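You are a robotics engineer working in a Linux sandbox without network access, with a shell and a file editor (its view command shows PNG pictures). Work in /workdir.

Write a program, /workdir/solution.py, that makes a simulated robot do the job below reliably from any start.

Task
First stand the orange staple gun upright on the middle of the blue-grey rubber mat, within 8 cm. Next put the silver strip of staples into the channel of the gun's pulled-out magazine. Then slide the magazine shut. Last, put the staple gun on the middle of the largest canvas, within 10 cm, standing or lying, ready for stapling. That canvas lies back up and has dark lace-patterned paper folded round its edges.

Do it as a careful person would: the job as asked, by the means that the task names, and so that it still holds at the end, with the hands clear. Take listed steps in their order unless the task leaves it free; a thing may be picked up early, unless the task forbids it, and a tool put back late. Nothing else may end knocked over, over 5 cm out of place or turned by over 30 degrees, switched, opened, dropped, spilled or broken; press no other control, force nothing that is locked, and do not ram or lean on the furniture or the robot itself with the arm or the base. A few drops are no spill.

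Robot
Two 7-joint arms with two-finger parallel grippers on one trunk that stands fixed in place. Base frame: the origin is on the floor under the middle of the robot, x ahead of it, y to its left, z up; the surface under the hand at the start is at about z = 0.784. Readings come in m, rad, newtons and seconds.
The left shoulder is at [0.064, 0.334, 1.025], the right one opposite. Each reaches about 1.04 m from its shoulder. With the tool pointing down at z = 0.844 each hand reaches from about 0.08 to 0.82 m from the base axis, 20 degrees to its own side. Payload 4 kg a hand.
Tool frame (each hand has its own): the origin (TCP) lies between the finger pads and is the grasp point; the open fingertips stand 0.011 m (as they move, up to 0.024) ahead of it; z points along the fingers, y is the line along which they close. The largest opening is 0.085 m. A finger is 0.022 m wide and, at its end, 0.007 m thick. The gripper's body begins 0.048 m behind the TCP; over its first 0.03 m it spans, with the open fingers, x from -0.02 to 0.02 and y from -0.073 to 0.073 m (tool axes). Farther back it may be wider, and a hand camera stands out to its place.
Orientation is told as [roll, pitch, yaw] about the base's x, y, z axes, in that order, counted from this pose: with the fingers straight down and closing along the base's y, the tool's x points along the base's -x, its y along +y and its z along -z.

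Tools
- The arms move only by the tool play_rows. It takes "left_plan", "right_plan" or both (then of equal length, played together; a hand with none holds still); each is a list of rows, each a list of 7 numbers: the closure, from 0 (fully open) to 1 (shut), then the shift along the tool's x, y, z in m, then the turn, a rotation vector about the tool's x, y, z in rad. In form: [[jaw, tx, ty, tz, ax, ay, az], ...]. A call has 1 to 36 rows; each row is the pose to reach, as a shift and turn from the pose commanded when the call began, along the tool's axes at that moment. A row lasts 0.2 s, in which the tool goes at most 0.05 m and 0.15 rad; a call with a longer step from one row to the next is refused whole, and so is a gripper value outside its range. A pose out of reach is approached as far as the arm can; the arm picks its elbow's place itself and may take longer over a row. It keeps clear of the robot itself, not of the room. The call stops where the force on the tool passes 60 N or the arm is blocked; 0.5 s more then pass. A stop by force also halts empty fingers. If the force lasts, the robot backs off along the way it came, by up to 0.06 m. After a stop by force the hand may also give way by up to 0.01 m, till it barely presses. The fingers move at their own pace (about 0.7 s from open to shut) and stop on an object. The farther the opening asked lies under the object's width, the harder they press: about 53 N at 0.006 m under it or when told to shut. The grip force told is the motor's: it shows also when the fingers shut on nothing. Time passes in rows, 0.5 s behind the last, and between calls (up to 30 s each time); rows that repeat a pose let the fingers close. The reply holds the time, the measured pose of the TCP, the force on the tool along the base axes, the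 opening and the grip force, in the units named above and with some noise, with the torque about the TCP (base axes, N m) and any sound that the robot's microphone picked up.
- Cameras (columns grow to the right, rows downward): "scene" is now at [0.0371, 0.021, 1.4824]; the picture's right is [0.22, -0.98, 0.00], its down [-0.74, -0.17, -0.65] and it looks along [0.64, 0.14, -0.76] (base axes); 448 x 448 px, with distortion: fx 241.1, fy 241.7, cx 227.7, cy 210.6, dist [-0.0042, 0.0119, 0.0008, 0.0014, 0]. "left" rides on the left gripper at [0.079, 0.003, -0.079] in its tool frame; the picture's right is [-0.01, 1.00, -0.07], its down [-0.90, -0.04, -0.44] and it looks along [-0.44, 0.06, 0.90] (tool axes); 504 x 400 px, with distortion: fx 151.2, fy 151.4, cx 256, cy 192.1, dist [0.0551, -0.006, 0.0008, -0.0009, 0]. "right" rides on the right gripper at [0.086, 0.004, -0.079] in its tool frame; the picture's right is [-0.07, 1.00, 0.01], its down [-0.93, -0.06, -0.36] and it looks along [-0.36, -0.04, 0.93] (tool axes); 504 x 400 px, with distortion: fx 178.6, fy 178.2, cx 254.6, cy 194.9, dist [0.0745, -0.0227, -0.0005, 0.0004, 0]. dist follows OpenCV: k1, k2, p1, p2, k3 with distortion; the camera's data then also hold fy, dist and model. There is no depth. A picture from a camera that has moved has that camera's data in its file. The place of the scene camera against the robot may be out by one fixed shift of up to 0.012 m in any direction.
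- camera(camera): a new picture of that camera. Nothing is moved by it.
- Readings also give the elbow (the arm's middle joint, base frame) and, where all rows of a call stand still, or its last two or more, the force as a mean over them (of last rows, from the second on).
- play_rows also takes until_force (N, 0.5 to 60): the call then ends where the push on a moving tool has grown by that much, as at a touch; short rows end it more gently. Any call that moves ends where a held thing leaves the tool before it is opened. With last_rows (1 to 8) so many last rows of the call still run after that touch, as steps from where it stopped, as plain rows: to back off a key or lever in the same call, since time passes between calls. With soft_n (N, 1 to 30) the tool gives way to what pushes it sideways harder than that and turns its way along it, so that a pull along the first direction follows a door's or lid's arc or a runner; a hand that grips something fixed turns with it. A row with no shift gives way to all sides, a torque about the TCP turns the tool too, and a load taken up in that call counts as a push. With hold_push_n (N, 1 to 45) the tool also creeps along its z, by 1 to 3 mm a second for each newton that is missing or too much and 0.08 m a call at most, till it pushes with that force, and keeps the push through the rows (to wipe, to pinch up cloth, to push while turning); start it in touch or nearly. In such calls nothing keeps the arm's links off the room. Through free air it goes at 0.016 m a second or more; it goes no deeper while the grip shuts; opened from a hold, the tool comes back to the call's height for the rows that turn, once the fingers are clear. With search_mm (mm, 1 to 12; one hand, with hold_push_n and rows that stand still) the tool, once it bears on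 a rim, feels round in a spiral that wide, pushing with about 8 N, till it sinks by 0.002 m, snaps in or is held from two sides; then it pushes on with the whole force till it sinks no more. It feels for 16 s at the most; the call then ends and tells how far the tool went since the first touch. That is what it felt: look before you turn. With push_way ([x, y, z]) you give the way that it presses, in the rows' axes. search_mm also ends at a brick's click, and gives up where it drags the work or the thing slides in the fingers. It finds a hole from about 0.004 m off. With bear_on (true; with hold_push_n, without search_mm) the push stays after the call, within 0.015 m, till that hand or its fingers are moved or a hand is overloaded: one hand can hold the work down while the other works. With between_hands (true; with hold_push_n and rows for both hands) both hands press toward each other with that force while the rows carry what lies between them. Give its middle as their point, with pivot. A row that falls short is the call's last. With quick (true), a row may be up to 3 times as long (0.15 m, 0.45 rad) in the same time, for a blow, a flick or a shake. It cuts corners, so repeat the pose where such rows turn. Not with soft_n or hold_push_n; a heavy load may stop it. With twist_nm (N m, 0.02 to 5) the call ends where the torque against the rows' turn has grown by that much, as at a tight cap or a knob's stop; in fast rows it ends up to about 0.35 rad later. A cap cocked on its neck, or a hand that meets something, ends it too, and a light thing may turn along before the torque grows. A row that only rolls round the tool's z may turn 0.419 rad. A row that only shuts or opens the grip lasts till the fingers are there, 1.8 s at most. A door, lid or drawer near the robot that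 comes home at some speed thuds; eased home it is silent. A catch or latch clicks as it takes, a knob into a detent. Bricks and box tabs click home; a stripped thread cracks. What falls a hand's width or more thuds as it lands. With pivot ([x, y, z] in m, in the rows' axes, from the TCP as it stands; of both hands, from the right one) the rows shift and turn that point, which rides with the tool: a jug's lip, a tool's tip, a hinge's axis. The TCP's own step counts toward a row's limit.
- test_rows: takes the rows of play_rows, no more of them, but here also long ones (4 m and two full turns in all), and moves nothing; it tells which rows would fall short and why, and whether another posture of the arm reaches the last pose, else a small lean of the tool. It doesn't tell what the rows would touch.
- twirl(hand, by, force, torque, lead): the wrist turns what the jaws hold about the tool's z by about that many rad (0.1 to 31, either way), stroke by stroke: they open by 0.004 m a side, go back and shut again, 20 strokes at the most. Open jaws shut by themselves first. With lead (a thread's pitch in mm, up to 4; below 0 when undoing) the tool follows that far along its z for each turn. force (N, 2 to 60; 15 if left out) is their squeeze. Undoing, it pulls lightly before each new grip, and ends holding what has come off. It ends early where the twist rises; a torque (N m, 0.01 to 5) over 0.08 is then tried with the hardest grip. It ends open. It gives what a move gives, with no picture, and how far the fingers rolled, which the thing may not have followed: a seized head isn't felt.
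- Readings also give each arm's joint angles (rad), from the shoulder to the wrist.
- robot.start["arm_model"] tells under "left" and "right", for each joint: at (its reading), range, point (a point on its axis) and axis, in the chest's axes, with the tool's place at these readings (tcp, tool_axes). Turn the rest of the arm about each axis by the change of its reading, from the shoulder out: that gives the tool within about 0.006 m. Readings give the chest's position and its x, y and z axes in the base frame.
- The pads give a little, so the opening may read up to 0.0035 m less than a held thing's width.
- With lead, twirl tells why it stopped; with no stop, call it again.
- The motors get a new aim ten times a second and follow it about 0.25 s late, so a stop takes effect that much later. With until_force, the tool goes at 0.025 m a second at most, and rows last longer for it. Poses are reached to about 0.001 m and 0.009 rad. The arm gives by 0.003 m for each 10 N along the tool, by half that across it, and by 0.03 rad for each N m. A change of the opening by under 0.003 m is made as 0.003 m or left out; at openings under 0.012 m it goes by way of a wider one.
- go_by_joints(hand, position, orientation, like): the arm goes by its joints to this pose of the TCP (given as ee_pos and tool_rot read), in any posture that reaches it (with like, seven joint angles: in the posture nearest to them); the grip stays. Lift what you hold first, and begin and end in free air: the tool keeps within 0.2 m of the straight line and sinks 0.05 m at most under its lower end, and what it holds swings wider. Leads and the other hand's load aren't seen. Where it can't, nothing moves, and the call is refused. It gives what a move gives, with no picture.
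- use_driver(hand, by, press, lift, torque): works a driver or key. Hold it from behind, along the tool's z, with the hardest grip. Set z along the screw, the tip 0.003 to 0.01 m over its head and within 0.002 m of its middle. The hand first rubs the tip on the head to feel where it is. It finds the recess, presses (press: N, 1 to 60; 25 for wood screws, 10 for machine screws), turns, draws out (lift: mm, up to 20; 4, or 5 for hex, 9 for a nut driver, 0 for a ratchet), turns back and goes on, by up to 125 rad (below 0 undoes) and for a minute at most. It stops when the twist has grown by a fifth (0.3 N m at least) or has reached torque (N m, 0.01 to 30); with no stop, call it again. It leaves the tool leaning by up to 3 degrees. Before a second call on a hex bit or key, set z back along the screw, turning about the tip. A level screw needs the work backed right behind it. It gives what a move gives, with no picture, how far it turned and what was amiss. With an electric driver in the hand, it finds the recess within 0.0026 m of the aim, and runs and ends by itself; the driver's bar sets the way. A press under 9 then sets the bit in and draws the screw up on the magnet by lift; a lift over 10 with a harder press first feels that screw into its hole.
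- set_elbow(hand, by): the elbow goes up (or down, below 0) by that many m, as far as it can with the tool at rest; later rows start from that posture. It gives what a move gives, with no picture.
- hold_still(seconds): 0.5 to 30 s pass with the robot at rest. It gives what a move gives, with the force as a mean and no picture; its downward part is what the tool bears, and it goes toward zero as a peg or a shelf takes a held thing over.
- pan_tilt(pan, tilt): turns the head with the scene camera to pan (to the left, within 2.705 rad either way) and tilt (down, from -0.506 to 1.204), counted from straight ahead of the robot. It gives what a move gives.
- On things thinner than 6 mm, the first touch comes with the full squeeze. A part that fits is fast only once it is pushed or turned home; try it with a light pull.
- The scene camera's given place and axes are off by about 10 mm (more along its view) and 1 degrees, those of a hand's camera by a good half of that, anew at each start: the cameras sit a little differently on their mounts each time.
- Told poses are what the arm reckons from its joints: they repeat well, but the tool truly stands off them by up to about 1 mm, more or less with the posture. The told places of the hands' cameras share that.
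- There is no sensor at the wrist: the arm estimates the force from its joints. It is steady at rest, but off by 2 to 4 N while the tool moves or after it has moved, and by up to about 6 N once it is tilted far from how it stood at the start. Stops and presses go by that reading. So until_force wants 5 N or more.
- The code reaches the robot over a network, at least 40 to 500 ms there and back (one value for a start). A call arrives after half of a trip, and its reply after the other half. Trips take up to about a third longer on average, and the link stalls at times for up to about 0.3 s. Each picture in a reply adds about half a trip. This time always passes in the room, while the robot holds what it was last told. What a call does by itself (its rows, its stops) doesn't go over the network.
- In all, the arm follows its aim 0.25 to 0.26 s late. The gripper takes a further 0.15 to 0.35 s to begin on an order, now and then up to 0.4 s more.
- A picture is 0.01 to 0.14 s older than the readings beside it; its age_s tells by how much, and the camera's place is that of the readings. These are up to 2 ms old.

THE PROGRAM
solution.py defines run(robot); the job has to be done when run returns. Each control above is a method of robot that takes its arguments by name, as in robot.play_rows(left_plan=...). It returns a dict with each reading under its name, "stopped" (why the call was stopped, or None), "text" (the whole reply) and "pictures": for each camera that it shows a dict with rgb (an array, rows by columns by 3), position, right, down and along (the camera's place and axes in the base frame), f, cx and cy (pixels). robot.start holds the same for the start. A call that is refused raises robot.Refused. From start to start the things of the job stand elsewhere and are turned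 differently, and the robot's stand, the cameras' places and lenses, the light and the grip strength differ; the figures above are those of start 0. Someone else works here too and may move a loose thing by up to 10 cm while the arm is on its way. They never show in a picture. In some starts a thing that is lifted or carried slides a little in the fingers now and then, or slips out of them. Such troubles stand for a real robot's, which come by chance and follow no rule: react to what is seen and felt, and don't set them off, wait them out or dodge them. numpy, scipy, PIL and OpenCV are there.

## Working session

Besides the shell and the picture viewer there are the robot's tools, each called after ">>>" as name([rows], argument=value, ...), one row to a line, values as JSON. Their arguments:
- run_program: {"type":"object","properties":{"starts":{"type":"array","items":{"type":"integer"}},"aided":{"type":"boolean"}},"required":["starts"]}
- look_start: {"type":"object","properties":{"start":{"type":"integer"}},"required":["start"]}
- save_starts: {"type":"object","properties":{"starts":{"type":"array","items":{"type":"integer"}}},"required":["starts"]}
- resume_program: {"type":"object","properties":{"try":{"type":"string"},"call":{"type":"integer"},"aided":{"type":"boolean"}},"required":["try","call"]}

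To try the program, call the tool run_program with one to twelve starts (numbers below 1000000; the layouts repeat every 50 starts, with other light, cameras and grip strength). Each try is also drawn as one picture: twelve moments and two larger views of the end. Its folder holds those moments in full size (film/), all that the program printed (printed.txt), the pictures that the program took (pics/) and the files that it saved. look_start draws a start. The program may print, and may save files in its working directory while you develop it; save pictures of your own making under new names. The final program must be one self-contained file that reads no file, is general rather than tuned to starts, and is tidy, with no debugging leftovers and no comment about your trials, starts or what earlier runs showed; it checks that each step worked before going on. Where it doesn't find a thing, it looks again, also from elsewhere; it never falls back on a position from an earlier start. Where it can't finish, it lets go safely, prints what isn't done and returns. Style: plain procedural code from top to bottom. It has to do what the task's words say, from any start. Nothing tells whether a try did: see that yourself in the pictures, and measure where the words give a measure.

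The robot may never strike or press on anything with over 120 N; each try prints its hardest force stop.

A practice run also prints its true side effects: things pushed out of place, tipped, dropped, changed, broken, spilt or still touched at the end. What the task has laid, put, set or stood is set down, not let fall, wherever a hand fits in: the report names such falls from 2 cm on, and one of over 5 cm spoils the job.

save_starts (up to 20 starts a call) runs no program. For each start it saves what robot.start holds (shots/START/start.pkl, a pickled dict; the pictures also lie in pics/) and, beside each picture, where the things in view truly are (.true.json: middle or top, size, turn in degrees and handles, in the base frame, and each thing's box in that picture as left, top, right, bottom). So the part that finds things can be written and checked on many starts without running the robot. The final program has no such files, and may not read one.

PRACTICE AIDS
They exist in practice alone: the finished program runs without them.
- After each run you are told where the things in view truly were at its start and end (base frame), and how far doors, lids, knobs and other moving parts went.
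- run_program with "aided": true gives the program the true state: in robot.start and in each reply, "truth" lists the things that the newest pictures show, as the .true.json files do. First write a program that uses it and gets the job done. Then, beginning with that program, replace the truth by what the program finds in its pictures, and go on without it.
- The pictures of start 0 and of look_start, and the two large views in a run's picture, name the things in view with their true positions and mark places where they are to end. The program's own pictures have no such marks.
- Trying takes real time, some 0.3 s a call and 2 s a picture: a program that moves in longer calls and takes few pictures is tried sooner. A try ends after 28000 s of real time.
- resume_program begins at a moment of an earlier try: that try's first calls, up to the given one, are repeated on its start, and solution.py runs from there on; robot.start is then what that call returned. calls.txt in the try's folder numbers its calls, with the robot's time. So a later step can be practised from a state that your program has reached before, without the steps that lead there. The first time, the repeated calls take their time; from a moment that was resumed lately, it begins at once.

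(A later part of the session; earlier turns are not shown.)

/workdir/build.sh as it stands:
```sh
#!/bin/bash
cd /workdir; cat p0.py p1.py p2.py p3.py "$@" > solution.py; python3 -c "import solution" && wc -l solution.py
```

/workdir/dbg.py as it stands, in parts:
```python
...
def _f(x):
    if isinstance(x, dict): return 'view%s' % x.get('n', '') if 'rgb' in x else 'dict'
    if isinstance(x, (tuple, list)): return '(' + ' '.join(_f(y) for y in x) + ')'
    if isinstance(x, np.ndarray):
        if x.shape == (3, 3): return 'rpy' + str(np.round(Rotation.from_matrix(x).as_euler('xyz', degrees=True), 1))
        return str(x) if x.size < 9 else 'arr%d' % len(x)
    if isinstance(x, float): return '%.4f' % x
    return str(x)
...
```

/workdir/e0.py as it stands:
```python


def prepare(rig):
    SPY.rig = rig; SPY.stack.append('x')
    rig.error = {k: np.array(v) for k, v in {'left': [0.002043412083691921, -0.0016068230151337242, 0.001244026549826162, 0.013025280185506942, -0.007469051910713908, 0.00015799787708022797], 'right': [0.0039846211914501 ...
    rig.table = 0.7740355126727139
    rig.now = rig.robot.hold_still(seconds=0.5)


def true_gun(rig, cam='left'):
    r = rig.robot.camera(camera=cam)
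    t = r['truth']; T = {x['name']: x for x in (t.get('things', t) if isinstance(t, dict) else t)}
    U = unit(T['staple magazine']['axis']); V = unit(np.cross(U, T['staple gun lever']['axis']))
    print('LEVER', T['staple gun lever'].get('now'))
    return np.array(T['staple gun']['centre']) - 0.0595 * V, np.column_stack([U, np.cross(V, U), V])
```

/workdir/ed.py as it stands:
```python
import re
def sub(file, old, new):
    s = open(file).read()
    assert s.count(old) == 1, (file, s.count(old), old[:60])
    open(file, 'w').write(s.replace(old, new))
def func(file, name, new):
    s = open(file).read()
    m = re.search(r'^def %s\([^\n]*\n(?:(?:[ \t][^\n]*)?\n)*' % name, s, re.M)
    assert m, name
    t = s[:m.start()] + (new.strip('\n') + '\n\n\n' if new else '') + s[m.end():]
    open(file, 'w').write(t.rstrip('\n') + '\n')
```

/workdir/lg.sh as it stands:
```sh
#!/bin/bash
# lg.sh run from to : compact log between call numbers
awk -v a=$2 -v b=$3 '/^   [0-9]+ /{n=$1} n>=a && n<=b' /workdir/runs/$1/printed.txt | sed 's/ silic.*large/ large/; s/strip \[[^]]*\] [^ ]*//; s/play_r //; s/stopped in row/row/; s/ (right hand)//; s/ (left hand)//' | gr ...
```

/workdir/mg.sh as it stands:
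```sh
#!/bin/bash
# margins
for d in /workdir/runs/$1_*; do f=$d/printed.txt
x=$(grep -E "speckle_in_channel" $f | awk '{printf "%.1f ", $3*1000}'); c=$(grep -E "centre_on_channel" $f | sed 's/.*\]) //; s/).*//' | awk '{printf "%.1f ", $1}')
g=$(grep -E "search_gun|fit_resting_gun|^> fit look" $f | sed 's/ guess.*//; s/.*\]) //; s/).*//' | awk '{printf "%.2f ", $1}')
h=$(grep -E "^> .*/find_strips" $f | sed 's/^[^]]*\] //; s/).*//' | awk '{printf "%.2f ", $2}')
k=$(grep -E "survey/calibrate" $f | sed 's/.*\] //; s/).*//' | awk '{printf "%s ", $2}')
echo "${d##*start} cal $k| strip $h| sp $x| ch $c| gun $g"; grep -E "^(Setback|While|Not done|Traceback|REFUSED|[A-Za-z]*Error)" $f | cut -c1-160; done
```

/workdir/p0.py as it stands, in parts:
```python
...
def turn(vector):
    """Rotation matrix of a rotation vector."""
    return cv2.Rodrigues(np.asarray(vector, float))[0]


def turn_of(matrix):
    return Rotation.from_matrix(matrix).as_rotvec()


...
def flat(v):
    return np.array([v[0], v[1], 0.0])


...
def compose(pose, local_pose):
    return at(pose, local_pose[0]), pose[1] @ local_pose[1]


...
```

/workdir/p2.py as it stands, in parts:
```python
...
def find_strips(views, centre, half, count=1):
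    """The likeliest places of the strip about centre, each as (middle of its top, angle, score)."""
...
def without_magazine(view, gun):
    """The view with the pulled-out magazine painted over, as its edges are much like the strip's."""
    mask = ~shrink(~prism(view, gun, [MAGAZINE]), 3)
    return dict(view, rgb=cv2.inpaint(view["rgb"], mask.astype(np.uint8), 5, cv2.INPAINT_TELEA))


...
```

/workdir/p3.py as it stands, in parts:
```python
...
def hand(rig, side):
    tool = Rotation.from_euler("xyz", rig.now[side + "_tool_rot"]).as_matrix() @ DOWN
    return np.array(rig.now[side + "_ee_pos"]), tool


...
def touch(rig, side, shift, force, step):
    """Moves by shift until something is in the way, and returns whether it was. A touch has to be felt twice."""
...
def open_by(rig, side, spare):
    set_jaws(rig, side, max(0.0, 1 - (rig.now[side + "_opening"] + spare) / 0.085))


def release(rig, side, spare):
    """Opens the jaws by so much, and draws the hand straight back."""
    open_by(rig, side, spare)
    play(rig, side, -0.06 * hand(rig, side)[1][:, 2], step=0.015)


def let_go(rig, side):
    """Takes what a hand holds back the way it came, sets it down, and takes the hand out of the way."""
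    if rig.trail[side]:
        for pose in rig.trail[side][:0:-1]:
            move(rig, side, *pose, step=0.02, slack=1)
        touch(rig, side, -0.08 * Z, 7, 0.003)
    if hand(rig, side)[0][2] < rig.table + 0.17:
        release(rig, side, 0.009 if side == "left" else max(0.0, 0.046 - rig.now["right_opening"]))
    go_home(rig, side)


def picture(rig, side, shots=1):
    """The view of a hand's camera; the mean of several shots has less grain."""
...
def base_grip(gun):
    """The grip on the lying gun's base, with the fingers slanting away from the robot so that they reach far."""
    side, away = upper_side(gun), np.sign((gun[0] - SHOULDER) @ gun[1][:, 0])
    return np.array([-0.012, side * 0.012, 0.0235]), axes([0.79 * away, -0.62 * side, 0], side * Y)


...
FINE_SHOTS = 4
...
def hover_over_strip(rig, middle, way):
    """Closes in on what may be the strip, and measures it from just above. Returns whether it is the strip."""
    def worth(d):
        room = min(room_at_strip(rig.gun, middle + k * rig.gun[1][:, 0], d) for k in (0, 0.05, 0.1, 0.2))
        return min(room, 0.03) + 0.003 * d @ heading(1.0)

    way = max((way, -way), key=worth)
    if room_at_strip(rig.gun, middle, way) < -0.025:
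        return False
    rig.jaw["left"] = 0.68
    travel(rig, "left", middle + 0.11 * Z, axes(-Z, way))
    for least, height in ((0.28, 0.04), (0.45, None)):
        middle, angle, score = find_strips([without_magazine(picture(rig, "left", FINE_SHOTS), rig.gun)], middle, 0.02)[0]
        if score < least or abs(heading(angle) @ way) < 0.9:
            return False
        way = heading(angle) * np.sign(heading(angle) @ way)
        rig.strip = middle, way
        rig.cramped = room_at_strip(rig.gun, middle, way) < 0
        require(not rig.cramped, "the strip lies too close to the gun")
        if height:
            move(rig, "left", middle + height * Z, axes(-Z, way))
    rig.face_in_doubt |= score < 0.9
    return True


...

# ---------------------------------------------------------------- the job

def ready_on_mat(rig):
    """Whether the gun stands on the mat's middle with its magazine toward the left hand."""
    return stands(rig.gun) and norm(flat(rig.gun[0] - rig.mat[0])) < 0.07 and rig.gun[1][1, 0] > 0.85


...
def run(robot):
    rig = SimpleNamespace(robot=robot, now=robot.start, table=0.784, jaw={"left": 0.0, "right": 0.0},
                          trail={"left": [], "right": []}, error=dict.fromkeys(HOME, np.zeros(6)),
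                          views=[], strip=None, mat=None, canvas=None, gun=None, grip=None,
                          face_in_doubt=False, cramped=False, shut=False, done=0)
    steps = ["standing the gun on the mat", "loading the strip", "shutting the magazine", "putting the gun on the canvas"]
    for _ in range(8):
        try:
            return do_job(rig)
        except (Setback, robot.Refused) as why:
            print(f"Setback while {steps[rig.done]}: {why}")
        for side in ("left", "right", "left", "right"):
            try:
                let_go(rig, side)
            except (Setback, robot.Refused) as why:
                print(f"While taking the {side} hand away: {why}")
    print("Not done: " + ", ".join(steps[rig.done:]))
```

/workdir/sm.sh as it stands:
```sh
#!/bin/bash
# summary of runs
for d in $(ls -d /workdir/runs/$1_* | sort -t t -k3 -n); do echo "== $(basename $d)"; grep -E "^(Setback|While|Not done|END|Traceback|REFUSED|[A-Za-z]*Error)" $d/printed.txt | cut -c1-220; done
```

```bash
cd /workdir && ./sm.sh 048; ./lg.sh 048_start15 26 160 150 | grep -E "^>|TRUE" | grep -v -E "find_rectangle|follow" | head -40
```

```text
== 048_start15
Setback while putting the gun on the canvas: INJECTED
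Setback while putting the gun on the canvas: the right hand fell short
END t 464.8 calls 99
   38 pic right TRUE ([0.5965 0.0539 0.794 ] rpy[-90.    0.   63.9])  large [0.798, -0.016, 0.783] -12.0/0
   41 pic right TRUE ([0.5965 0.0539 0.794 ] rpy[-90.    0.   63.9])  large [0.798, -0.016, 0.783] -12.0/0
> put_gun_on_canvas/find_flat_thing ([ 0.802 -0.016  0.788] 1.3614) 1.3s
   44 pic right TRUE ([0.5965 0.0539 0.794 ] rpy[-90.    0.   63.9])  large [0.798, -0.016, 0.783] -12.0/0
> find_gun/search_gun (([0.5969 0.0549 0.7902] rpy[-87.7  -0.5  63.5]) 0.9396) 0.4s
> put_gun_on_canvas/place_on_canvas ([ 0.8004 -0.0804  0.788 ] rpy[-90.    0.    3.3]) 0.3s
   50 pic right TRUE ([0.5965 0.0539 0.794 ] rpy[-90.    0.   63.9])  large [0.798, -0.016, 0.783] -12.0/0
> come_up_to_gun/fit_resting_gun (([0.5969 0.054  0.7951] rpy[-91.1   0.6  63.7]) 0.9323) 0.0s
   69 pic right TRUE ([0.5961 0.0532 0.794 ] rpy[-90.    0.   63.2])  large [0.802, -0.059, 0.783] -31.0/0
   72 pic right TRUE ([0.5961 0.0532 0.794 ] rpy[-90.    0.   63.2])  large [0.802, -0.059, 0.783] -31.0/0
> put_gun_on_canvas/find_flat_thing ([ 0.802 -0.06   0.788] 1.0472) 1.3s
   75 pic right TRUE ([0.5961 0.0532 0.794 ] rpy[-90.    0.   63.2])  large [0.802, -0.059, 0.783] -31.0/0
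> find_gun/search_gun (([0.5955 0.0537 0.7942] rpy[-87.1  -1.5  63.4]) 0.9590) 0.3s
> put_gun_on_canvas/place_on_canvas ([ 0.8393 -0.1118  0.788 ] rpy[-90.    0.   45.4]) 0.3s
   81 pic right TRUE ([0.5961 0.0532 0.794 ] rpy[-90.    0.   63.2])  large [0.802, -0.059, 0.783] -31.0/0
> come_up_to_gun/fit_resting_gun (([0.5965 0.0541 0.7939] rpy[-90.6   0.4  62.9]) 0.9280) 0.0s
   98 pic right TRUE ([ 0.8394 -0.1138  0.7904] rpy[-90.4   0.   45.4])  large [0.802, -0.059, 0.783] -31.0/0
> find_gun/search_gun (([ 0.8404 -0.1132  0.7877] rpy[-88.4  -0.9  45.7]) 0.9409) 0.4s
```

```bash
cd /workdir && ./lg.sh 047_start5 28 36 260; ./lg.sh 048_start15 45 67 170 | grep -v "^>"; grep -E "^   (4[5-9]|5[0-9]|6[0-7]) " runs/048_start15/printed.txt | grep -o "heard.*" ; ls runs/048_start15 | head -30
```

```text
   28 set_el R t349 [0.5845, -0.0556, 0.9743] F[0.4, 2.5, -5.6] o0.0209/20 q[-0.68  1.64 -1.83  1.8   1.28  0.68  0.3 ] el1.00   
   29 R t352 [0.7768, -0.0225, 0.9758] F[1.0, 3.1, -6.3] o0.0209/20 q[-0.42  1.56 -1.73  1.35  1.45  0.56  0.16] el1.04   
   30 set_el R t353 [0.7765, -0.0225, 0.9753] F[1.0, 2.8, -6.2] o0.0209/20 q[-0.41  1.61 -1.82  1.35  1.53  0.63  0.14] el1.01   
   31 R t356 [0.9588, -0.0496, 0.9199] F[2.2, 3.3, -4.5] o0.0209/20 q[ 0.07  1.6  -2.49  0.05  1.35  0.92  0.64] el1.02  row 8: the arm was blocked; the commanded pose 
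Setback while putting the gun on the canvas: the right hand ran into something
   32 R t359 [0.7762, -0.0241, 0.9745] F[2.3, 1.8, -5.8] o0.0209/20 q[-0.33  1.79 -2.14  1.35  1.77  0.88  0.16] el0.94   
   33 R t362 [0.5848, -0.0557, 0.9744] F[0.0, 2.8, -5.9] o0.0209/20 q[-0.55  1.89 -2.17  1.81  1.55  1.05  0.21] el0.90   
   34 R t364 [0.392, -0.0883, 0.9763] F[1.0, 4.0, -5.9] o0.0209/20 q[-0.7   1.95 -2.23  2.16  1.28  1.16  0.22] el0.88   
   35 R t366 [0.3921, -0.0867, 0.9575] F[0.3, 4.0, -5.6] o0.0209/20 q[-0.74  1.98 -2.15  2.18  1.3   1.1   0.27] el0.86   
   36 R t368 [0.3921, -0.087, 0.9409] F[-0.7, 1.1, -4.2] o0.0209/20 q[-0.83  1.9  -1.97  2.18  1.24  0.94  0.37] el0.89 7 row 8: the force on the tool changed by as muc 
   45 go_by_ R t353 [0.5006, -0.3605, 1.05] F[-1.9, -0.2, -0.6] o0.0853/0 q[-0.79  0.63 -1.3   1.43  0.6   1.53  1.1 ] el1.37   
   46 go_by_ R t359 [0.5352, -0.0245, 0.9497] F[-0.7, -1.1, 1.3] o0.0853/0 q[-0.57  1.33 -1.69  2.    1.68  0.72 -0.54] el1.13   
   47 set_el R t361 [0.5351, -0.0245, 0.9494] F[-0.5, -0.6, 0.3] o0.0853/0 q[-0.47  1.63 -2.    2.    1.8   1.14 -0.47] el1.00   
   48 R t362 [0.5509, 0.0114, 0.8391] F[-0.3, -1.2, 0.8] o0.0680/0 q[-0.41  1.85 -1.83  1.98  2.06  1.05 -0.44] el0.92   
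   50 pic right TRUE ([0.5965 0.0539 0.794 ] rpy[-90.    0.   63.9])  large [0.798, -0.016, 0.783] -12.0/0
   51 set_el R t365 [0.5508, 0.0106, 0.8395] F[0.1, -0.7, -0.1] o0.0680/0 q[-0.45  1.64 -1.61  1.98  2.04  0.8  -0.59] el1.00   
   52 R t368 [0.5708, 0.0544, 0.807] F[-0.4, -1.4, 0.5] o0.0680/0 q[-0.34  1.69 -1.57  1.86  2.12  0.77 -0.6 ] el0.98 10  
   53 R t370 [0.5705, 0.0539, 0.8068] F[-1.0, -1.6, 0.7] o0.0468/64 q[-0.35  1.7  -1.57  1.86  2.12  0.77 -0.6 ] el0.98   
   54 R t372 [0.5705, 0.0541, 0.8363] F[-0.9, -1.1, -5.4] o0.0468/64 q[-0.34  1.63 -1.59  1.87  2.06  0.78 -0.61] el1.01   
   55 R t373 [0.5698, 0.0538, 0.8551] F[0.0, -0.2, -4.7] o0.0468/64 q[-0.33  1.58 -1.61  1.87  2.04  0.81 -0.62] el1.03   
   56 R t374 [0.6443, 0.0167, 0.8553] F[-1.8, -2.2, -4.7] o0.0468/64 q[-0.29  1.6  -1.63  1.84  2.3   1.04 -0.99] el1.02   
   57 R t376 [0.6786, 0.0096, 0.8559] F[-7.5, -1.4, 13.1] o0.0461/63 q[ 0.1   1.48 -1.4   1.69  2.5   1.62 -1.18] el1.07   
Setback while putting the gun on the canvas: the right hand fell short
   58 R t378 [0.6462, 0.013, 0.8393] F[-0.5, 0.0, -4.8] o0.0461/62 q[-0.25  1.59 -1.59  1.84  2.33  1.11 -1.01] el1.02   
   59 R t381 [0.5708, 0.0533, 0.8534] F[0.5, -2.5, -4.8] o0.0461/63 q[-0.33  1.58 -1.6   1.87  2.04  0.8  -0.62] el1.03   
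   60 R t382 [0.5704, 0.0533, 0.8368] F[-0.8, 0.2, -4.2] o0.0461/62 q[-0.34  1.63 -1.59  1.87  2.05  0.78 -0.6 ] el1.01   
   61 R t385 [0.5702, 0.0537, 0.8096] F[-0.3, -0.8, -1.9] o0.0461/62 q[-0.34  1.67 -1.56  1.85  2.09  0.75 -0.59] el0.99 7 row 12: the force on the tool changed by as mu 
   62 R t386 [0.5705, 0.0537, 0.8088] F[-0.7, -0.7, -1.4] o0.0461/62 q[-0.34  1.66 -1.55  1.85  2.08  0.75 -0.59] el0.99 7 row 3: the force on the tool changed by as muc 
   63 R t387 [0.5701, 0.0537, 0.8097] F[-1.3, -0.7, -0.7] o0.0468/0 q[-0.35  1.67 -1.55  1.86  2.11  0.75 -0.6 ] el0.99   
   64 R t389 [0.5505, 0.01, 0.8453] F[-0.6, -1.0, -0.2] o0.0463/0 q[-0.46  1.6  -1.58  1.98  2.03  0.76 -0.6 ] el1.02   
   65 R t390 [0.5506, 0.0106, 0.9852] F[0.6, -1.4, -0.4] o0.0463/0 q[-0.46  1.34 -1.79  1.89  1.63  0.85 -0.49] el1.13   
   66 go_by_ R t397 [0.4203, -0.3399, 1.0204] F[-1.5, -1.5, -1.7] o0.0463/0 q[-0.05  0.16 -0.03  1.77  0.01  1.22  0.02] el1.44   
   67 R t400 [0.6242, -0.0565, 1.0412] F[-2.1, -1.1, 0.0] o0.0853/0 q[ 0.45  0.4  -0.1   1.56  0.34  0.61 -0.49] el1.41   
calls.txt
film
film.png
pics
printed.txt
s004_x.pkl
s005_x.pkl
s009_find_flat_thing.pkl
s012_find_flat_thing.pkl
s015_find_gun.pkl
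s020_come_up_to_gun.pkl
s038_find_flat_thing.pkl
s041_find_flat_thing.pkl
s044_find_gun.pkl
s050_come_up_to_gun.pkl
s069_find_flat_thing.pkl
s072_find_flat_thing.pkl
s075_find_gun.pkl
s081_come_up_to_gun.pkl
s098_find_gun.pkl
solution.py
start.pkl
```

```bash
cd /workdir && sed -n 214,221p runs/048_start15/calls.txt | cut -c1-400; ls runs/048_start15/pics | tail -40 | head -30; cat e7.py | head -20
```

```text
214 370.1 s play_rows
215 371.6 s play_rows
216 372.6 s play_rows
217 374.0 s play_rows
218 375.9 s play_rows
219 378.2 s play_rows
220 380.7 s play_rows
221 381.6 s play_rows
198_right.json
198_right.png
199_right.json
199_right.png
203_right.json
203_right.png
206_right.json
206_right.png
210_right.json
210_right.png
215_right.json
215_right.png
235_right.json
235_right.png
239_right.json
239_right.png
242_right.json
242_right.png
249_right.json
249_right.png
269_right.json
269_right.png
273_right.json
273_right.png
276_right.json
276_right.png
283_right.json
283_right.png
301_right.json
301_right.png

_job = do_job
def do_job(rig):
    if not rig.views:
        prepare(rig)
        rig.gun = true_gun(rig); rig.gun = upright(rig.gun[0], azimuth(rig.gun[1][:, 0]))
        p, t = hand(rig, 'left'); rig.strip = flat(p) + (rig.table + 0.008) * Z, unit(flat(t[:, 0])); rig.face_in_doubt = True
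        rig.jaw['left'] = 1 - rig.now['left_opening'] / 0.086
        rise(rig, 'left')
        rig.views = [look_at(rig, 'left', s, 0.33, a, 5) for s, a in ((LEFT_FIELD, 0), (LEFT_FIELD, -80), ((0.45, 0.05), -80))]
        go_home(rig, 'left')
    _job(rig)
```

```bash
cd /workdir && cat > e9.py <<'E'

def do_job(rig):
    prepare(rig)
    rig.jaw['right'] = 1.0
    gun = np.array([0.5969, 0.054, 0.7951]), Rotation.from_euler('xyz', [-91.1, 0.6, 63.7], degrees=True).as_matrix()
    place = np.array([0.8004, -0.0804, 0.788]), Rotation.from_euler('xyz', [-90, 0, 3.3], degrees=True).as_matrix()
    swing = turn_of(place[1] @ gun[1].T)[2] * Z
    position, tool = compose((place[0] + 0.3 * flat(gun[0] - place[0]) + 0.055 * Z, turn(-0.3 * swing) @ place[1]), base_grip(gun))
    here, now = hand(rig, 'right')
    whole = (np.array([position - here, turn_of(tool @ now.T)]) @ now).ravel()
    rows = [[1.0] + (whole * k / 4).tolist() for k in range(1, 5)]
    print('GOAL', position, _f(tool))
    print(rig.robot.test_rows(right_plan=rows)['text'])
    rig.now = rig.robot.play_rows(right_plan=rows)
    print(rig.now['text'])
    print(_f(hand(rig, 'right')))
    rig.robot.camera(camera='scene'); rig.robot.camera(camera='right')
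E
./build.sh dbg.py e0.py e9.py
```

```text
1341 solution.py
```

>>> resume_program(try="048_start15", call=217, aided=true)

```text
start 15: the program ran to its end; ended at 376 s after 5 calls; force stops 0; side effects: staple gun is still touched; picture: runs/049_start15/film.png
truly, at the start (base frame, m): staple gun middle [0.493, -0.234, 0.788], turned -159.0 degrees; iron rest top [0.406, 0.082, 0.78], turned -75.0 degrees; strip of staples middle [0.423, 0.318, 0.778], turned -80.0 degrees; staple channel top [0.438, -0.087, 0.788], turned -159.0 degrees; staple magazine middle [0.442, -0.07, 0.788], slid to 0.095 (shut 0.0, open 0.095); large canvas middle [0.797, -0.016, 0.783], turned -12.0 degrees; silicone iron rest middle [0.406, 0.082, 0.777], turned -75.0 degrees; staple gun lever middle [0.57, -0.228, 0.788], turned to -0.0 degrees (shut 0.0, open 27.0); black lace paper middle [0.799, -0.015, 0.779], its own corners [[0.633, -0.137, 0.791], [0.916, -0.188, 0.796], [0.979, 0.101, 0.774], [0.697, 0.161, 0.793]], 87% lying open; staple lifter middle [0.605, 0.473, 0.785], turned 1.0 degrees
truly, at the end (base frame, m): staple gun middle [0.726, 0.018, 0.84], turned 94.0 degrees; iron rest top [0.405, 0.082, 0.78], turned -75.0 degrees; staple channel top [0.794, -0.015, 0.841], turned 94.0 degrees; staple magazine middle [0.808, -0.005, 0.841], slid to 0.0 (shut 0.0, open 0.095); large canvas middle [0.8, -0.016, 0.783], turned -13.0 degrees; black lace paper middle [0.801, -0.014, 0.779], its own corners [[0.635, -0.135, 0.791], [0.917, -0.189, 0.796], [0.983, 0.1, 0.774], [0.702, 0.163, 0.793]], 87% lying open; staple gun lever middle [0.703, 0.092, 0.838], turned to -0.0 degrees (shut 0.0, open 27.0); staple box middle [0.548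, 0.57, 0.784], turned -104.0 degrees; staple lifter middle [0.605, 0.473, 0.785], turned 1.0 degrees; silicone iron rest middle [0.405, 0.082, 0.777], turned -75.0 degrees; pine offcut middle [0.52, 0.746, 0.784], turned 6.0 degrees; flat brush middle [0.989, -0.296, 0.782], turned -76.0 degrees; paste dish middle [1.066, -0.219, 0.789], turned -130.0 degrees; claw hammer middle [0.698, 0.377, 0.789], turned 6.0 degrees; sanding block middle [0.565, 0.821, 0.789], turned -5.0 degrees
truly, parts that move: staple magazine slides from 0 (shut) to 95 (open) mm: 95 at the start, 0 to 95 on the way, 0 at the end; staple gun lever turns from 0 (shut) to 27 (open) degrees: -0 at the start, -0 to -0 on the way, -0 at the end
```

```bash
cd /workdir && cut -c1-400 runs/049_start15/printed.txt | grep -v "^left" | head -40; python3 -c "
import glob,cv2,numpy as np
f=sorted(glob.glob('runs/049_start15/pics/*.png'))[-2:]
cv2.imwrite('v/o51.png',np.hstack([cv2.resize(cv2.imread(x),None,fx=640/cv2.imread(x).shape[0],fy=640/cv2.imread(x).shape[0]) for x in f]))"
```

```text
GOAL [ 0.7196 -0.0226  0.855 ] rpy[-180.   -51.9   21.4]
every row is in reach
   3 play_r R t376 [0.7189, -0.0226, 0.8555] F[-1.2, 0.1, -4.7] o0.0463/64 q[-0.2   1.6  -1.64  1.7   2.43  1.27 -1.24] el1.02   
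time_s: 375.8
right_ee_pos: [0.7189, -0.0226, 0.8555]
right_tool_rot: [-0.005, 0.906, -2.777]
right_ft_force: [-1.2, 0.1, -4.7]
right_wrist_torque: [0.17, -0.3, -0.33]
right_opening: 0.0463
right_finger_force: 64.1
right_joint angles: [-0.195, 1.6, -1.637, 1.698, 2.431, 1.274, -1.237]
right_elbow: [0.4701, -0.4231, 1.0191]
right joints allow a turn about the tool's z of: [2.618, -6.109]
chest position: [0.0001, -0.0, 1.0249]
chest axes: [[1.0, 0.0, -0.0001], [0.0, 1.0, 0.0], [0.0001, 0.0, 1.0]]
head pan, tilt: [0.03, 1.04]
([ 0.7189 -0.0226  0.8555] rpy[-179.7  -51.9   20.9])
   4 pic scene TRUE ([ 0.748  -0.0373  0.8417] rpy[-91.6   0.6  21.7]) silic [0.405, 0.082, 0.777] -75.0/0 large [0.8, -0.016, 0.783] -13.0/0
   5 pic right TRUE ([ 0.748  -0.0373  0.8417] rpy[-91.6   0.6  21.7]) silic [0.405, 0.082, 0.777] -75.0/0 large [0.8, -0.016, 0.783] -13.0/0
END t 375.8 calls 5
                                                                                                                                                                                                                                                                                                                                                                                                                
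```

View /workdir/v/o51.png

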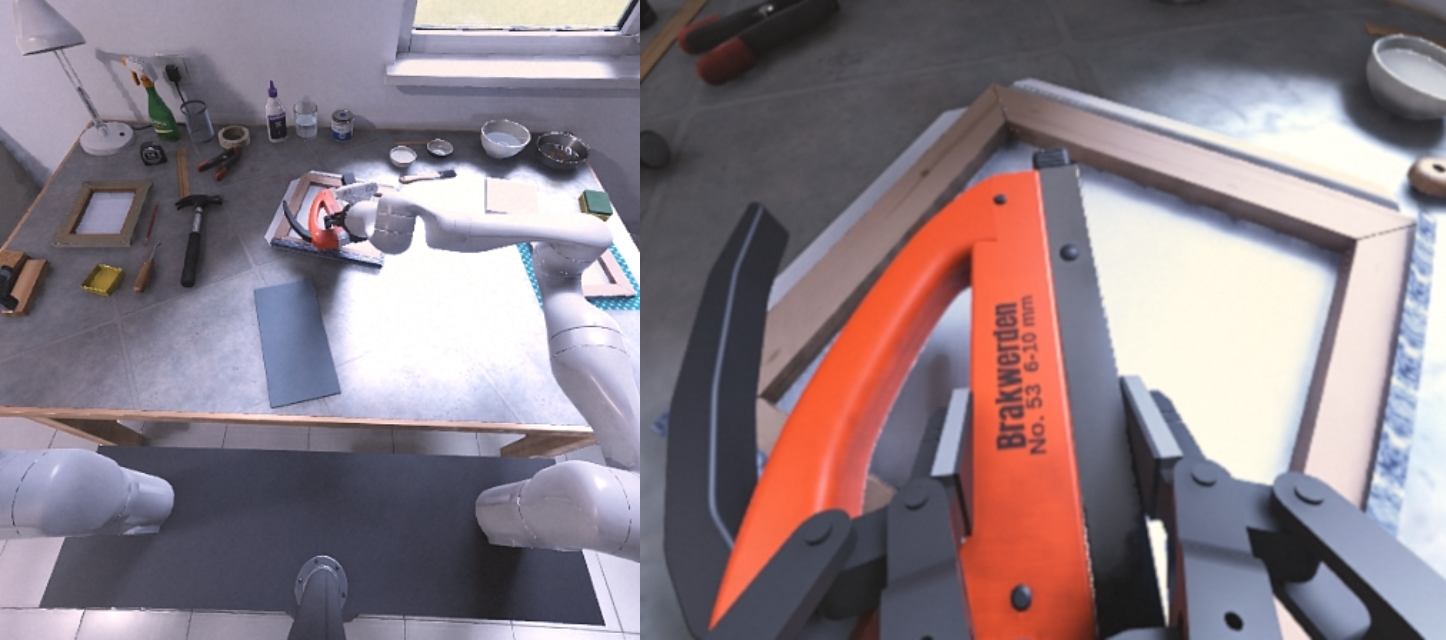

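```bash
cd /workdir && python3 - <<'E'
from ed import *
sub('p3.py','''        touch(rig, side, -0.08 * Z, 7, 0.003)
    if hand(rig, side)[0][2] < rig.table + 0.17:
        release(rig, side, 0.009 if side == "left" else max(0.0, 0.046 - rig.now["right_opening"]))
''','''        touch(rig, side, -0.08 * Z, 7, 0.003)
        open_by(rig, side, 0.009)
    if hand(rig, side)[0][2] < rig.table + 0.17:
        release(rig, side, max(0.0, (0.02 if side == "left" else 0.046) - rig.now[side + "_opening"]))
''')
sub('p3.py','''        middle, angle, score = find_strips([without_magazine(picture(rig, "left", FINE_SHOTS), rig.gun)], middle, 0.02)[0]
''','''        view = without_magazine(picture(rig, "left", FINE_SHOTS), rig.gun)
        middle, angle, score = find_strips([view], middle, 0.02)[0]
''')
sub('p3.py','''    steps = ["standing the gun on the mat", "loading the strip", "shutting the magazine", "putting the gun on the canvas"]
''','')
sub('p3.py','''{steps[rig.done]}''','{STEPS[rig.done]}')
sub('p3.py','''join(steps[rig.done:])''','join(STEPS[rig.done:])')
sub('p3.py','''# ---------------------------------------------------------------- the job

''','''# ---------------------------------------------------------------- the job

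STEPS = ["standing the gun on the mat", "loading the strip", "shutting the magazine", "putting the gun on the canvas"]


''')
E
awk 'length>120{print FILENAME": "FNR}' p0.py p1.py p2.py p3.py; mkdir -p old/v6 && cp p?.py old/v6/; ./build.sh dbg.py
```

```text
1312 solution.py
```

>>> run_program(starts=[283,255,369,276,287,300,253,259], aided=true)

```text
start 283: the program ran to its end; ended at 343 s after 204 calls; force stops 0; side effects: none; picture: runs/050_start283/film.png
truly, at the start (base frame, m): staple gun middle [0.568, -0.234, 0.786], turned 170.0 degrees; iron rest top [0.475, 0.029, 0.777], turned 79.0 degrees; strip of staples middle [0.406, 0.215, 0.775], turned -14.0 degrees; staple channel top [0.499, -0.094, 0.789], turned 170.0 degrees; staple magazine middle [0.502, -0.077, 0.789], slid to 0.0949 (shut 0.0, open 0.095); large canvas middle [0.933, 0.084, 0.78], turned 105.0 degrees; silicone iron rest middle [0.475, 0.029, 0.774], turned 79.0 degrees; staple gun lever middle [0.644, -0.221, 0.784], turned to -0.0 degrees (shut 0.0, open 27.0); staple lifter middle [0.61, 0.485, 0.782], turned 10.0 degrees
truly, at the end (base frame, m): staple gun middle [0.926, 0.083, 0.832], turned -39.0 degrees; iron rest top [0.476, 0.029, 0.777], turned 79.0 degrees; strip of staples middle [16.517, -29.479, -100.005], turned -3.0 degrees; staple channel top [0.958, 0.123, 0.776], turned -39.0 degrees; staple magazine middle [0.969, 0.136, 0.78], slid to 0.0 (shut 0.0, open 0.095); large canvas middle [0.933, 0.084, 0.78], turned 105.0 degrees; staple box middle [0.541, 0.573, 0.781], turned -66.0 degrees; staple lifter middle [0.61, 0.485, 0.782], turned 10.0 degrees; pine offcut middle [0.487, 0.711, 0.781], turned -32.0 degrees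; silicone iron rest middle [0.476, 0.029, 0.774], turned 79.0 degrees
truly, parts that move: staple magazine slides from 0 (shut) to 95 (open) mm: 94.9 at the start, 0 to 94.9 on the way, 0 at the end; staple gun lever turns from 0 (shut) to 27 (open) degrees: -0 at the start, -0 to -0 on the way, -0 at the end

start 255: the program ran to its end; ended at 372 s after 238 calls; force stops 0; side effects: none; picture: runs/050_start255/film.png
truly, at the start (base frame, m): staple gun middle [0.54, -0.257, 0.804], turned 163.0 degrees; iron rest top [0.397, -0.047, 0.795], turned 103.0 degrees; strip of staples middle [0.466, 0.155, 0.793], turned 171.0 degrees; staple channel top [0.488, -0.11, 0.807], turned 163.0 degrees; staple magazine middle [0.493, -0.093, 0.807], slid to 0.0949 (shut 0.0, open 0.095); large canvas middle [0.982, 0.049, 0.798], turned 93.0 degrees; staple gun lever middle [0.616, -0.254, 0.802], turned to -0.0 degrees (shut 0.0, open 27.0); silicone iron rest middle [0.397, -0.047, 0.792], turned 103.0 degrees; staple lifter middle [0.664, 0.456, 0.8], turned -10.0 degrees
truly, at the end (base frame, m): staple gun middle [0.956, 0.021, 0.85], turned -47.0 degrees; iron rest top [0.397, -0.047, 0.795], turned 103.0 degrees; strip of staples middle [12.748, -31.25, -99.987], turned -179.0 degrees; staple channel top [0.994, 0.056, 0.794], turned -47.0 degrees; staple magazine middle [1.006, 0.067, 0.798], slid to 0.0 (shut 0.0, open 0.095); large canvas middle [0.982, 0.049, 0.798], turned 93.0 degrees; staple box middle [0.61, 0.555, 0.799], turned -112.0 degrees; staple lifter middle [0.664, 0.456, 0.8], turned -10.0 degrees; silicone iron rest middle [0.397, -0.047, 0.792], turned 103.0 degrees; pine offcut middle [0.581, 0.712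, 0.799], turned -26.0 degrees
truly, parts that move: staple magazine slides from 0 (shut) to 95 (open) mm: 94.9 at the start, -0 to 94.9 on the way, 0 at the end; staple gun lever turns from 0 (shut) to 27 (open) degrees: -0 at the start, -0 to -0 on the way, -0 at the end

start 369: the program ran to its end; ended at 323 s after 191 calls; force stops 0; side effects: none; picture: runs/050_start369/film.png
truly, at the start (base frame, m): staple gun middle [0.477, -0.218, 0.791], turned 165.0 degrees; iron rest top [0.456, 0.072, 0.781], turned -14.0 degrees; strip of staples middle [0.303, 0.129, 0.78], turned -153.0 degrees; staple channel top [0.42, -0.072, 0.794], turned 165.0 degrees; staple magazine middle [0.424, -0.055, 0.794], slid to 0.0949 (shut 0.0, open 0.095); large canvas middle [0.795, 0.039, 0.784], turned 76.0 degrees; staple gun lever middle [0.553, -0.211, 0.789], turned to -0.0 degrees (shut 0.0, open 27.0); silicone iron rest middle [0.456, 0.072, 0.779], turned -14.0 degrees
truly, at the end (base frame, m): staple gun middle [0.786, 0.048, 0.837], turned -63.0 degrees; iron rest top [0.456, 0.072, 0.781], turned -14.0 degrees; strip of staples middle [13.731, -30.778, -100.0], turned 180.0 degrees; staple channel top [0.831, 0.072, 0.78], turned -63.0 degrees; staple magazine middle [0.846, 0.08, 0.785], slid to 0.0 (shut 0.0, open 0.095); large canvas middle [0.795, 0.039, 0.784], turned 76.0 degrees; staple lifter middle [0.581, 0.498, 0.787], turned -6.0 degrees; staple box middle [0.525, 0.597, 0.786], turned -89.0 degrees; pine offcut middle [0.49, 0.729, 0.786], turned 37.0 degrees; small canvas middle [0.622, -0.627, 0.784], turned -86.0 degrees; teal dotted cotton middle [0.622, -0.628, 0.776], its own corners [[0.476, -0.5,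 0.776], [0.494, -0.77, 0.776], [0.765, -0.753, 0.776], [0.747, -0.483, 0.777]], 100% lying open; sanding block middle [0.536, 0.838, 0.791], turned -5.0 degrees; pencil middle [0.715, 0.519, 0.78], turned -9.0 degrees
truly, parts that move: staple magazine slides from 0 (shut) to 95 (open) mm: 94.9 at the start, -0 to 95 on the way, 0 at the end; staple gun lever turns from 0 (shut) to 27 (open) degrees: -0 at the start, -0 to -0 on the way, -0 at the end

start 276: the program ran to its end; ended at 321 s after 198 calls; force stops 0; side effects: none; picture: runs/050_start276/film.png
truly, at the start (base frame, m): staple gun middle [0.507, -0.275, 0.797], turned -161.0 degrees; iron rest top [0.476, 0.062, 0.788], turned -86.0 degrees; strip of staples middle [0.32, 0.355, 0.787], turned 92.0 degrees; staple channel top [0.457, -0.127, 0.797], turned -161.0 degrees; staple magazine middle [0.462, -0.11, 0.797], slid to 0.095 (shut 0.0, open 0.095); large canvas middle [0.833, -0.022, 0.791], turned 170.0 degrees; staple gun lever middle [0.584, -0.273, 0.796], turned to -0.0 degrees (shut 0.0, open 27.0); silicone iron rest middle [0.476, 0.062, 0.786], turned -86.0 degrees
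truly, at the end (base frame, m): staple gun middle [0.821, -0.027, 0.844], turned -53.0 degrees; iron rest top [0.476, 0.062, 0.788], turned -86.0 degrees; strip of staples middle [12.438, -31.377, -99.993], turned 180.0 degrees; staple channel top [0.861, 0.004, 0.787], turned -53.0 degrees; staple magazine middle [0.875, 0.014, 0.792], slid to 0.0 (shut 0.0, open 0.095); large canvas middle [0.833, -0.022, 0.791], turned 170.0 degrees; staple box middle [0.578, 0.534, 0.793], turned -48.0 degrees; staple lifter middle [0.651, 0.434, 0.794], turned -8.0 degrees; pine offcut middle [0.605, 0.671, 0.793], turned -2.0 degrees; sanding block middle [0.614, 0.776, 0.798], turned -7.0 degrees
truly, parts that move: staple magazine slides from 0 (shut) to 95 (open) mm: 95 at the start, 0 to 95 on the way, 0 at the end; staple gun lever turns from 0 (shut) to 27 (open) degrees: -0 at the start, -0 to -0 on the way, -0 at the end

start 287: the program ran to its end; ended at 354 s after 201 calls; force stops 0; side effects: none; picture: runs/050_start287/film.png
truly, at the start (base frame, m): staple gun middle [0.541, -0.217, 0.802], turned 171.0 degrees; iron rest top [0.415, 0.125, 0.792], turned -1.0 degrees; strip of staples middle [0.578, 0.136, 0.791], turned 87.0 degrees; staple channel top [0.468, -0.078, 0.805], turned 171.0 degrees; staple magazine middle [0.471, -0.061, 0.805], slid to 0.0948 (shut 0.0, open 0.095); large canvas middle [0.799, -0.032, 0.795], turned -176.0 degrees; staple gun lever middle [0.616, -0.202, 0.799], turned to -0.0 degrees (shut 0.0, open 27.0); silicone iron rest middle [0.415, 0.125, 0.79], turned -1.0 degrees
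truly, at the end (base frame, m): staple gun middle [0.798, -0.077, 0.847], turned -45.0 degrees; iron rest top [0.415, 0.125, 0.792], turned -1.0 degrees; strip of staples middle [17.042, -29.153, -99.989], turned 179.0 degrees; staple channel top [0.835, -0.041, 0.791], turned -45.0 degrees; staple magazine middle [0.847, -0.029, 0.796], slid to 0.0 (shut 0.0, open 0.095); large canvas middle [0.799, -0.032, 0.795], turned -176.0 degrees; staple box middle [0.496, 0.594, 0.797], turned -68.0 degrees; staple lifter middle [0.567, 0.506, 0.798], turned 0.0 degrees; pine offcut middle [0.48, 0.758, 0.797], turned -12.0 degrees; pencil middle [0.714, 0.558, 0.79], turned 11.0 degrees
truly, parts that move: staple magazine slides from 0 (shut) to 95 (open) mm: 94.8 at the start, -0 to 94.9 on the way, 0 at the end; staple gun lever turns from 0 (shut) to 27 (open) degrees: -0 at the start, -0 to -0 on the way, -0 at the end

start 300: the program ran to its end; ended at 329 s after 190 calls; force stops 0; side effects: none; picture: runs/050_start300/film.png
truly, at the start (base frame, m): staple gun middle [0.549, -0.161, 0.797], turned -153.0 degrees; iron rest top [0.451, 0.163, 0.789], turned -80.0 degrees; strip of staples middle [0.337, 0.401, 0.787], turned 62.0 degrees; staple channel top [0.478, -0.022, 0.797], turned -153.0 degrees; staple magazine middle [0.481, -0.004, 0.797], slid to 0.095 (shut 0.0, open 0.095); large canvas middle [0.913, 0.179, 0.792], turned -82.0 degrees; staple gun lever middle [0.625, -0.148, 0.797], turned to -0.0 degrees (shut 0.0, open 27.0); silicone iron rest middle [0.451, 0.163, 0.786], turned -80.0 degrees; staple lifter middle [0.596, 0.562, 0.795], turned -4.0 degrees
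truly, at the end (base frame, m): staple gun middle [0.9, 0.148, 0.844], turned -39.0 degrees; iron rest top [0.451, 0.163, 0.789], turned -80.0 degrees; strip of staples middle [16.732, -29.277, -99.993], turned -178.0 degrees; staple channel top [0.932, 0.187, 0.788], turned -39.0 degrees; staple magazine middle [0.943, 0.2, 0.793], slid to 0.0 (shut 0.0, open 0.095); large canvas middle [0.913, 0.18, 0.792], turned -82.0 degrees; staple lifter middle [0.596, 0.562, 0.795], turned -4.0 degrees; staple box middle [0.505, 0.656, 0.793], turned -32.0 degrees; pine offcut middle [0.511, 0.768, 0.793], turned -6.0 degrees; silicone iron rest middle [0.451, 0.163, 0.786], turned -80.0 degrees; small canvas middle [0.736, -0.554, 0.792], turned -80.0 degrees; sanding block middle [0.441, 0.894, 0.798], turned 0.0 degrees
truly, parts that move: staple magazine slides from 0 (shut) to 95 (open) mm: 95 at the start, 0 to 95 on the way, 0 at the end; staple gun lever turns from 0 (shut) to 27 (open) degrees: -0 at the start, -0 to -0 on the way, -0 at the end

start 253: the program ran to its end; ended at 342 s after 190 calls; force stops 0; side effects: none; picture: runs/050_start253/film.png
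truly, at the start (base frame, m): staple gun middle [0.504, -0.236, 0.803], turned 161.0 degrees; iron rest top [0.414, -0.015, 0.791], turned -6.0 degrees; strip of staples middle [0.32, 0.171, 0.79], turned -49.0 degrees; staple channel top [0.441, -0.093, 0.81], turned 161.0 degrees; staple magazine middle [0.445, -0.076, 0.81], slid to 0.095 (shut 0.0, open 0.095); large canvas middle [0.748, -0.145, 0.794], turned 7.0 degrees; silicone iron rest middle [0.414, -0.015, 0.789], turned -6.0 degrees; staple gun lever middle [0.58, -0.226, 0.798], turned to -0.0 degrees (shut 0.0, open 27.0)
truly, at the end (base frame, m): staple gun middle [0.745, -0.154, 0.847], turned -49.0 degrees; iron rest top [0.414, -0.015, 0.791], turned -6.0 degrees; strip of staples middle [15.107, -30.175, -99.99], turned -1.0 degrees; staple channel top [0.784, -0.121, 0.791], turned -49.0 degrees; staple magazine middle [0.797, -0.11, 0.795], slid to 0.0 (shut 0.0, open 0.095); large canvas middle [0.748, -0.145, 0.794], turned 7.0 degrees; staple box middle [0.5, 0.576, 0.796], turned -50.0 degrees; staple lifter middle [0.579, 0.474, 0.797], turned 18.0 degrees; pine offcut middle [0.507, 0.741, 0.796], turned -15.0 degrees; staple gun lever middle [0.75, -0.15, 0.924], turned to -0.0 degrees (shut 0.0, open 27.0); silicone iron rest middle [0.414, -0.015, 0.789], turned -6.0 degrees; sanding block middle [0.518, 0.822, 0.801], turned -2.0 degrees; black lace paper middle [0.749, -0.143, 0.79], its own corners [[0.633, -0.314, 0.803], [0.917, -0.268, 0.808], [0.881, 0.026, 0.786], [0.595, -0.011, 0.805]], 86% lying open; small canvas middle [0.669, -0.638, 0.795], turned -83.0 degrees
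truly, parts that move: staple magazine slides from 0 (shut) to 95 (open) mm: 95 at the start, 0 to 95 on the way, 0 at the end; staple gun lever turns from 0 (shut) to 27 (open) degrees: -0 at the start, -0 to -0 on the way, -0 at the end

start 259: the program ran to its end; ended at 700 s after 438 calls; force stops 0; side effects: none; picture: runs/050_start259/film.png
truly, at the start (base frame, m): staple gun middle [0.493, -0.271, 0.793], turned 158.0 degrees; iron rest top [0.467, 0.03, 0.784], turned 9.0 degrees; strip of staples middle [0.334, 0.264, 0.782], turned -86.0 degrees; staple channel top [0.455, -0.119, 0.796], turned 158.0 degrees; staple magazine middle [0.462, -0.103, 0.796], slid to 0.0949 (shut 0.0, open 0.095); large canvas middle [0.784, -0.126, 0.787], turned 177.0 degrees; silicone iron rest middle [0.467, 0.03, 0.781], turned 9.0 degrees; staple gun lever middle [0.57, -0.274, 0.791], turned to -0.0 degrees (shut 0.0, open 27.0)
truly, at the end (base frame, m): staple gun middle [0.778, -0.132, 0.839], turned -49.0 degrees; iron rest top [0.462, 0.025, 0.784], turned 8.0 degrees; strip of staples middle [9.814, -32.251, -99.998], turned -2.0 degrees; staple channel top [0.816, -0.099, 0.783], turned -49.0 degrees; staple magazine middle [0.829, -0.088, 0.787], slid to 0.0 (shut 0.0, open 0.095); large canvas middle [0.784, -0.126, 0.787], turned 177.0 degrees; staple box middle [0.636, 0.515, 0.788], turned -133.0 degrees; staple lifter middle [0.691, 0.419, 0.789], turned -7.0 degrees; staple gun lever middle [0.782, -0.128, 0.916], turned to -0.0 degrees (shut 0.0, open 27.0); pine offcut middle [0.66, 0.691, 0.788], turned -25.0 degrees; silicone iron rest middle [0.462, 0.025, 0.781], turned 8.0 degrees
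truly, parts that move: staple magazine slides from 0 (shut) to 95 (open) mm: 94.9 at the start, -0 to 94.9 on the way, 0 at the end; staple gun lever turns from 0 (shut) to 27 (open) degrees: -0 at the start, -0 to -0 on the way, -0 at the end
```

```bash
cd /workdir && ./mg.sh 050
```

```text
253 cal 1223 298 | strip 0.92 1.26 1.33 | sp 1.8 17.9 | ch 2.2 2.0 2.2 | gun 0.92 0.95 0.90 0.85 0.79 0.94 0.89 0.93 0.80 
255 cal 1015 474 | strip 0.91 1.17 0.23 0.74 1.23 1.44 | sp 1.4 17.8 | ch 2.3 2.0 2.1 | gun 0.89 0.95 0.95 0.90 0.82 0.85 0.94 0.90 0.91 0.87 
259 cal 814 346 | strip 1.20 1.33 1.56 0.26 0.67 0.76 0.88 0.81 0.74 0.92 0.84 0.64 0.76 0.86 1.34 1.19 1.34 | sp 0.6 0.7 18.5 | ch 2.1 1.9 1.7 1.8 | gun 0.94 0.95 0.88 0.84 0.87 0.82 0.82 0.93 0.87 0.90 0.85 
Setback while loading the strip: the left hand lost its hold
276 cal 998 565 | strip 1.14 1.04 1.11 | sp 1.3 25.0 | ch 2.5 1.7 2.4 | gun 0.96 0.96 0.96 0.97 0.88 0.84 0.83 0.96 0.89 0.93 0.85 
Setback while standing the gun on the mat: the right hand lost its hold
283 cal 1079 557 | strip 1.15 1.47 1.42 | sp 0.9 23.0 | ch 2.5 2.1 2.5 | gun 0.88 0.19 0.91 0.96 0.91 0.76 0.81 0.96 0.94 0.92 0.92 0.94 
Setback while standing the gun on the mat: the gun is no longer where it was seen
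287 cal 714 589 | strip 0.70 1.27 1.08 | sp 2.4 27.2 | ch 2.5 2.2 2.5 | gun 0.89 0.96 0.95 0.90 0.79 0.79 0.92 0.90 0.90 0.27 0.90 
300 cal 887 866 | strip 1.50 1.38 1.45 | sp 1.8 28.3 | ch 2.6 2.1 2.5 | gun 0.90 0.96 0.96 0.89 0.84 0.84 0.94 0.91 0.88 0.90 0.92 0.90 
369 cal 1264 507 | strip 1.06 1.55 1.29 | sp 1.2 17.6 | ch 2.2 1.8 2.2 | gun 0.93 0.96 0.89 0.85 0.82 0.94 0.94 0.90 0.92 0.89 
```

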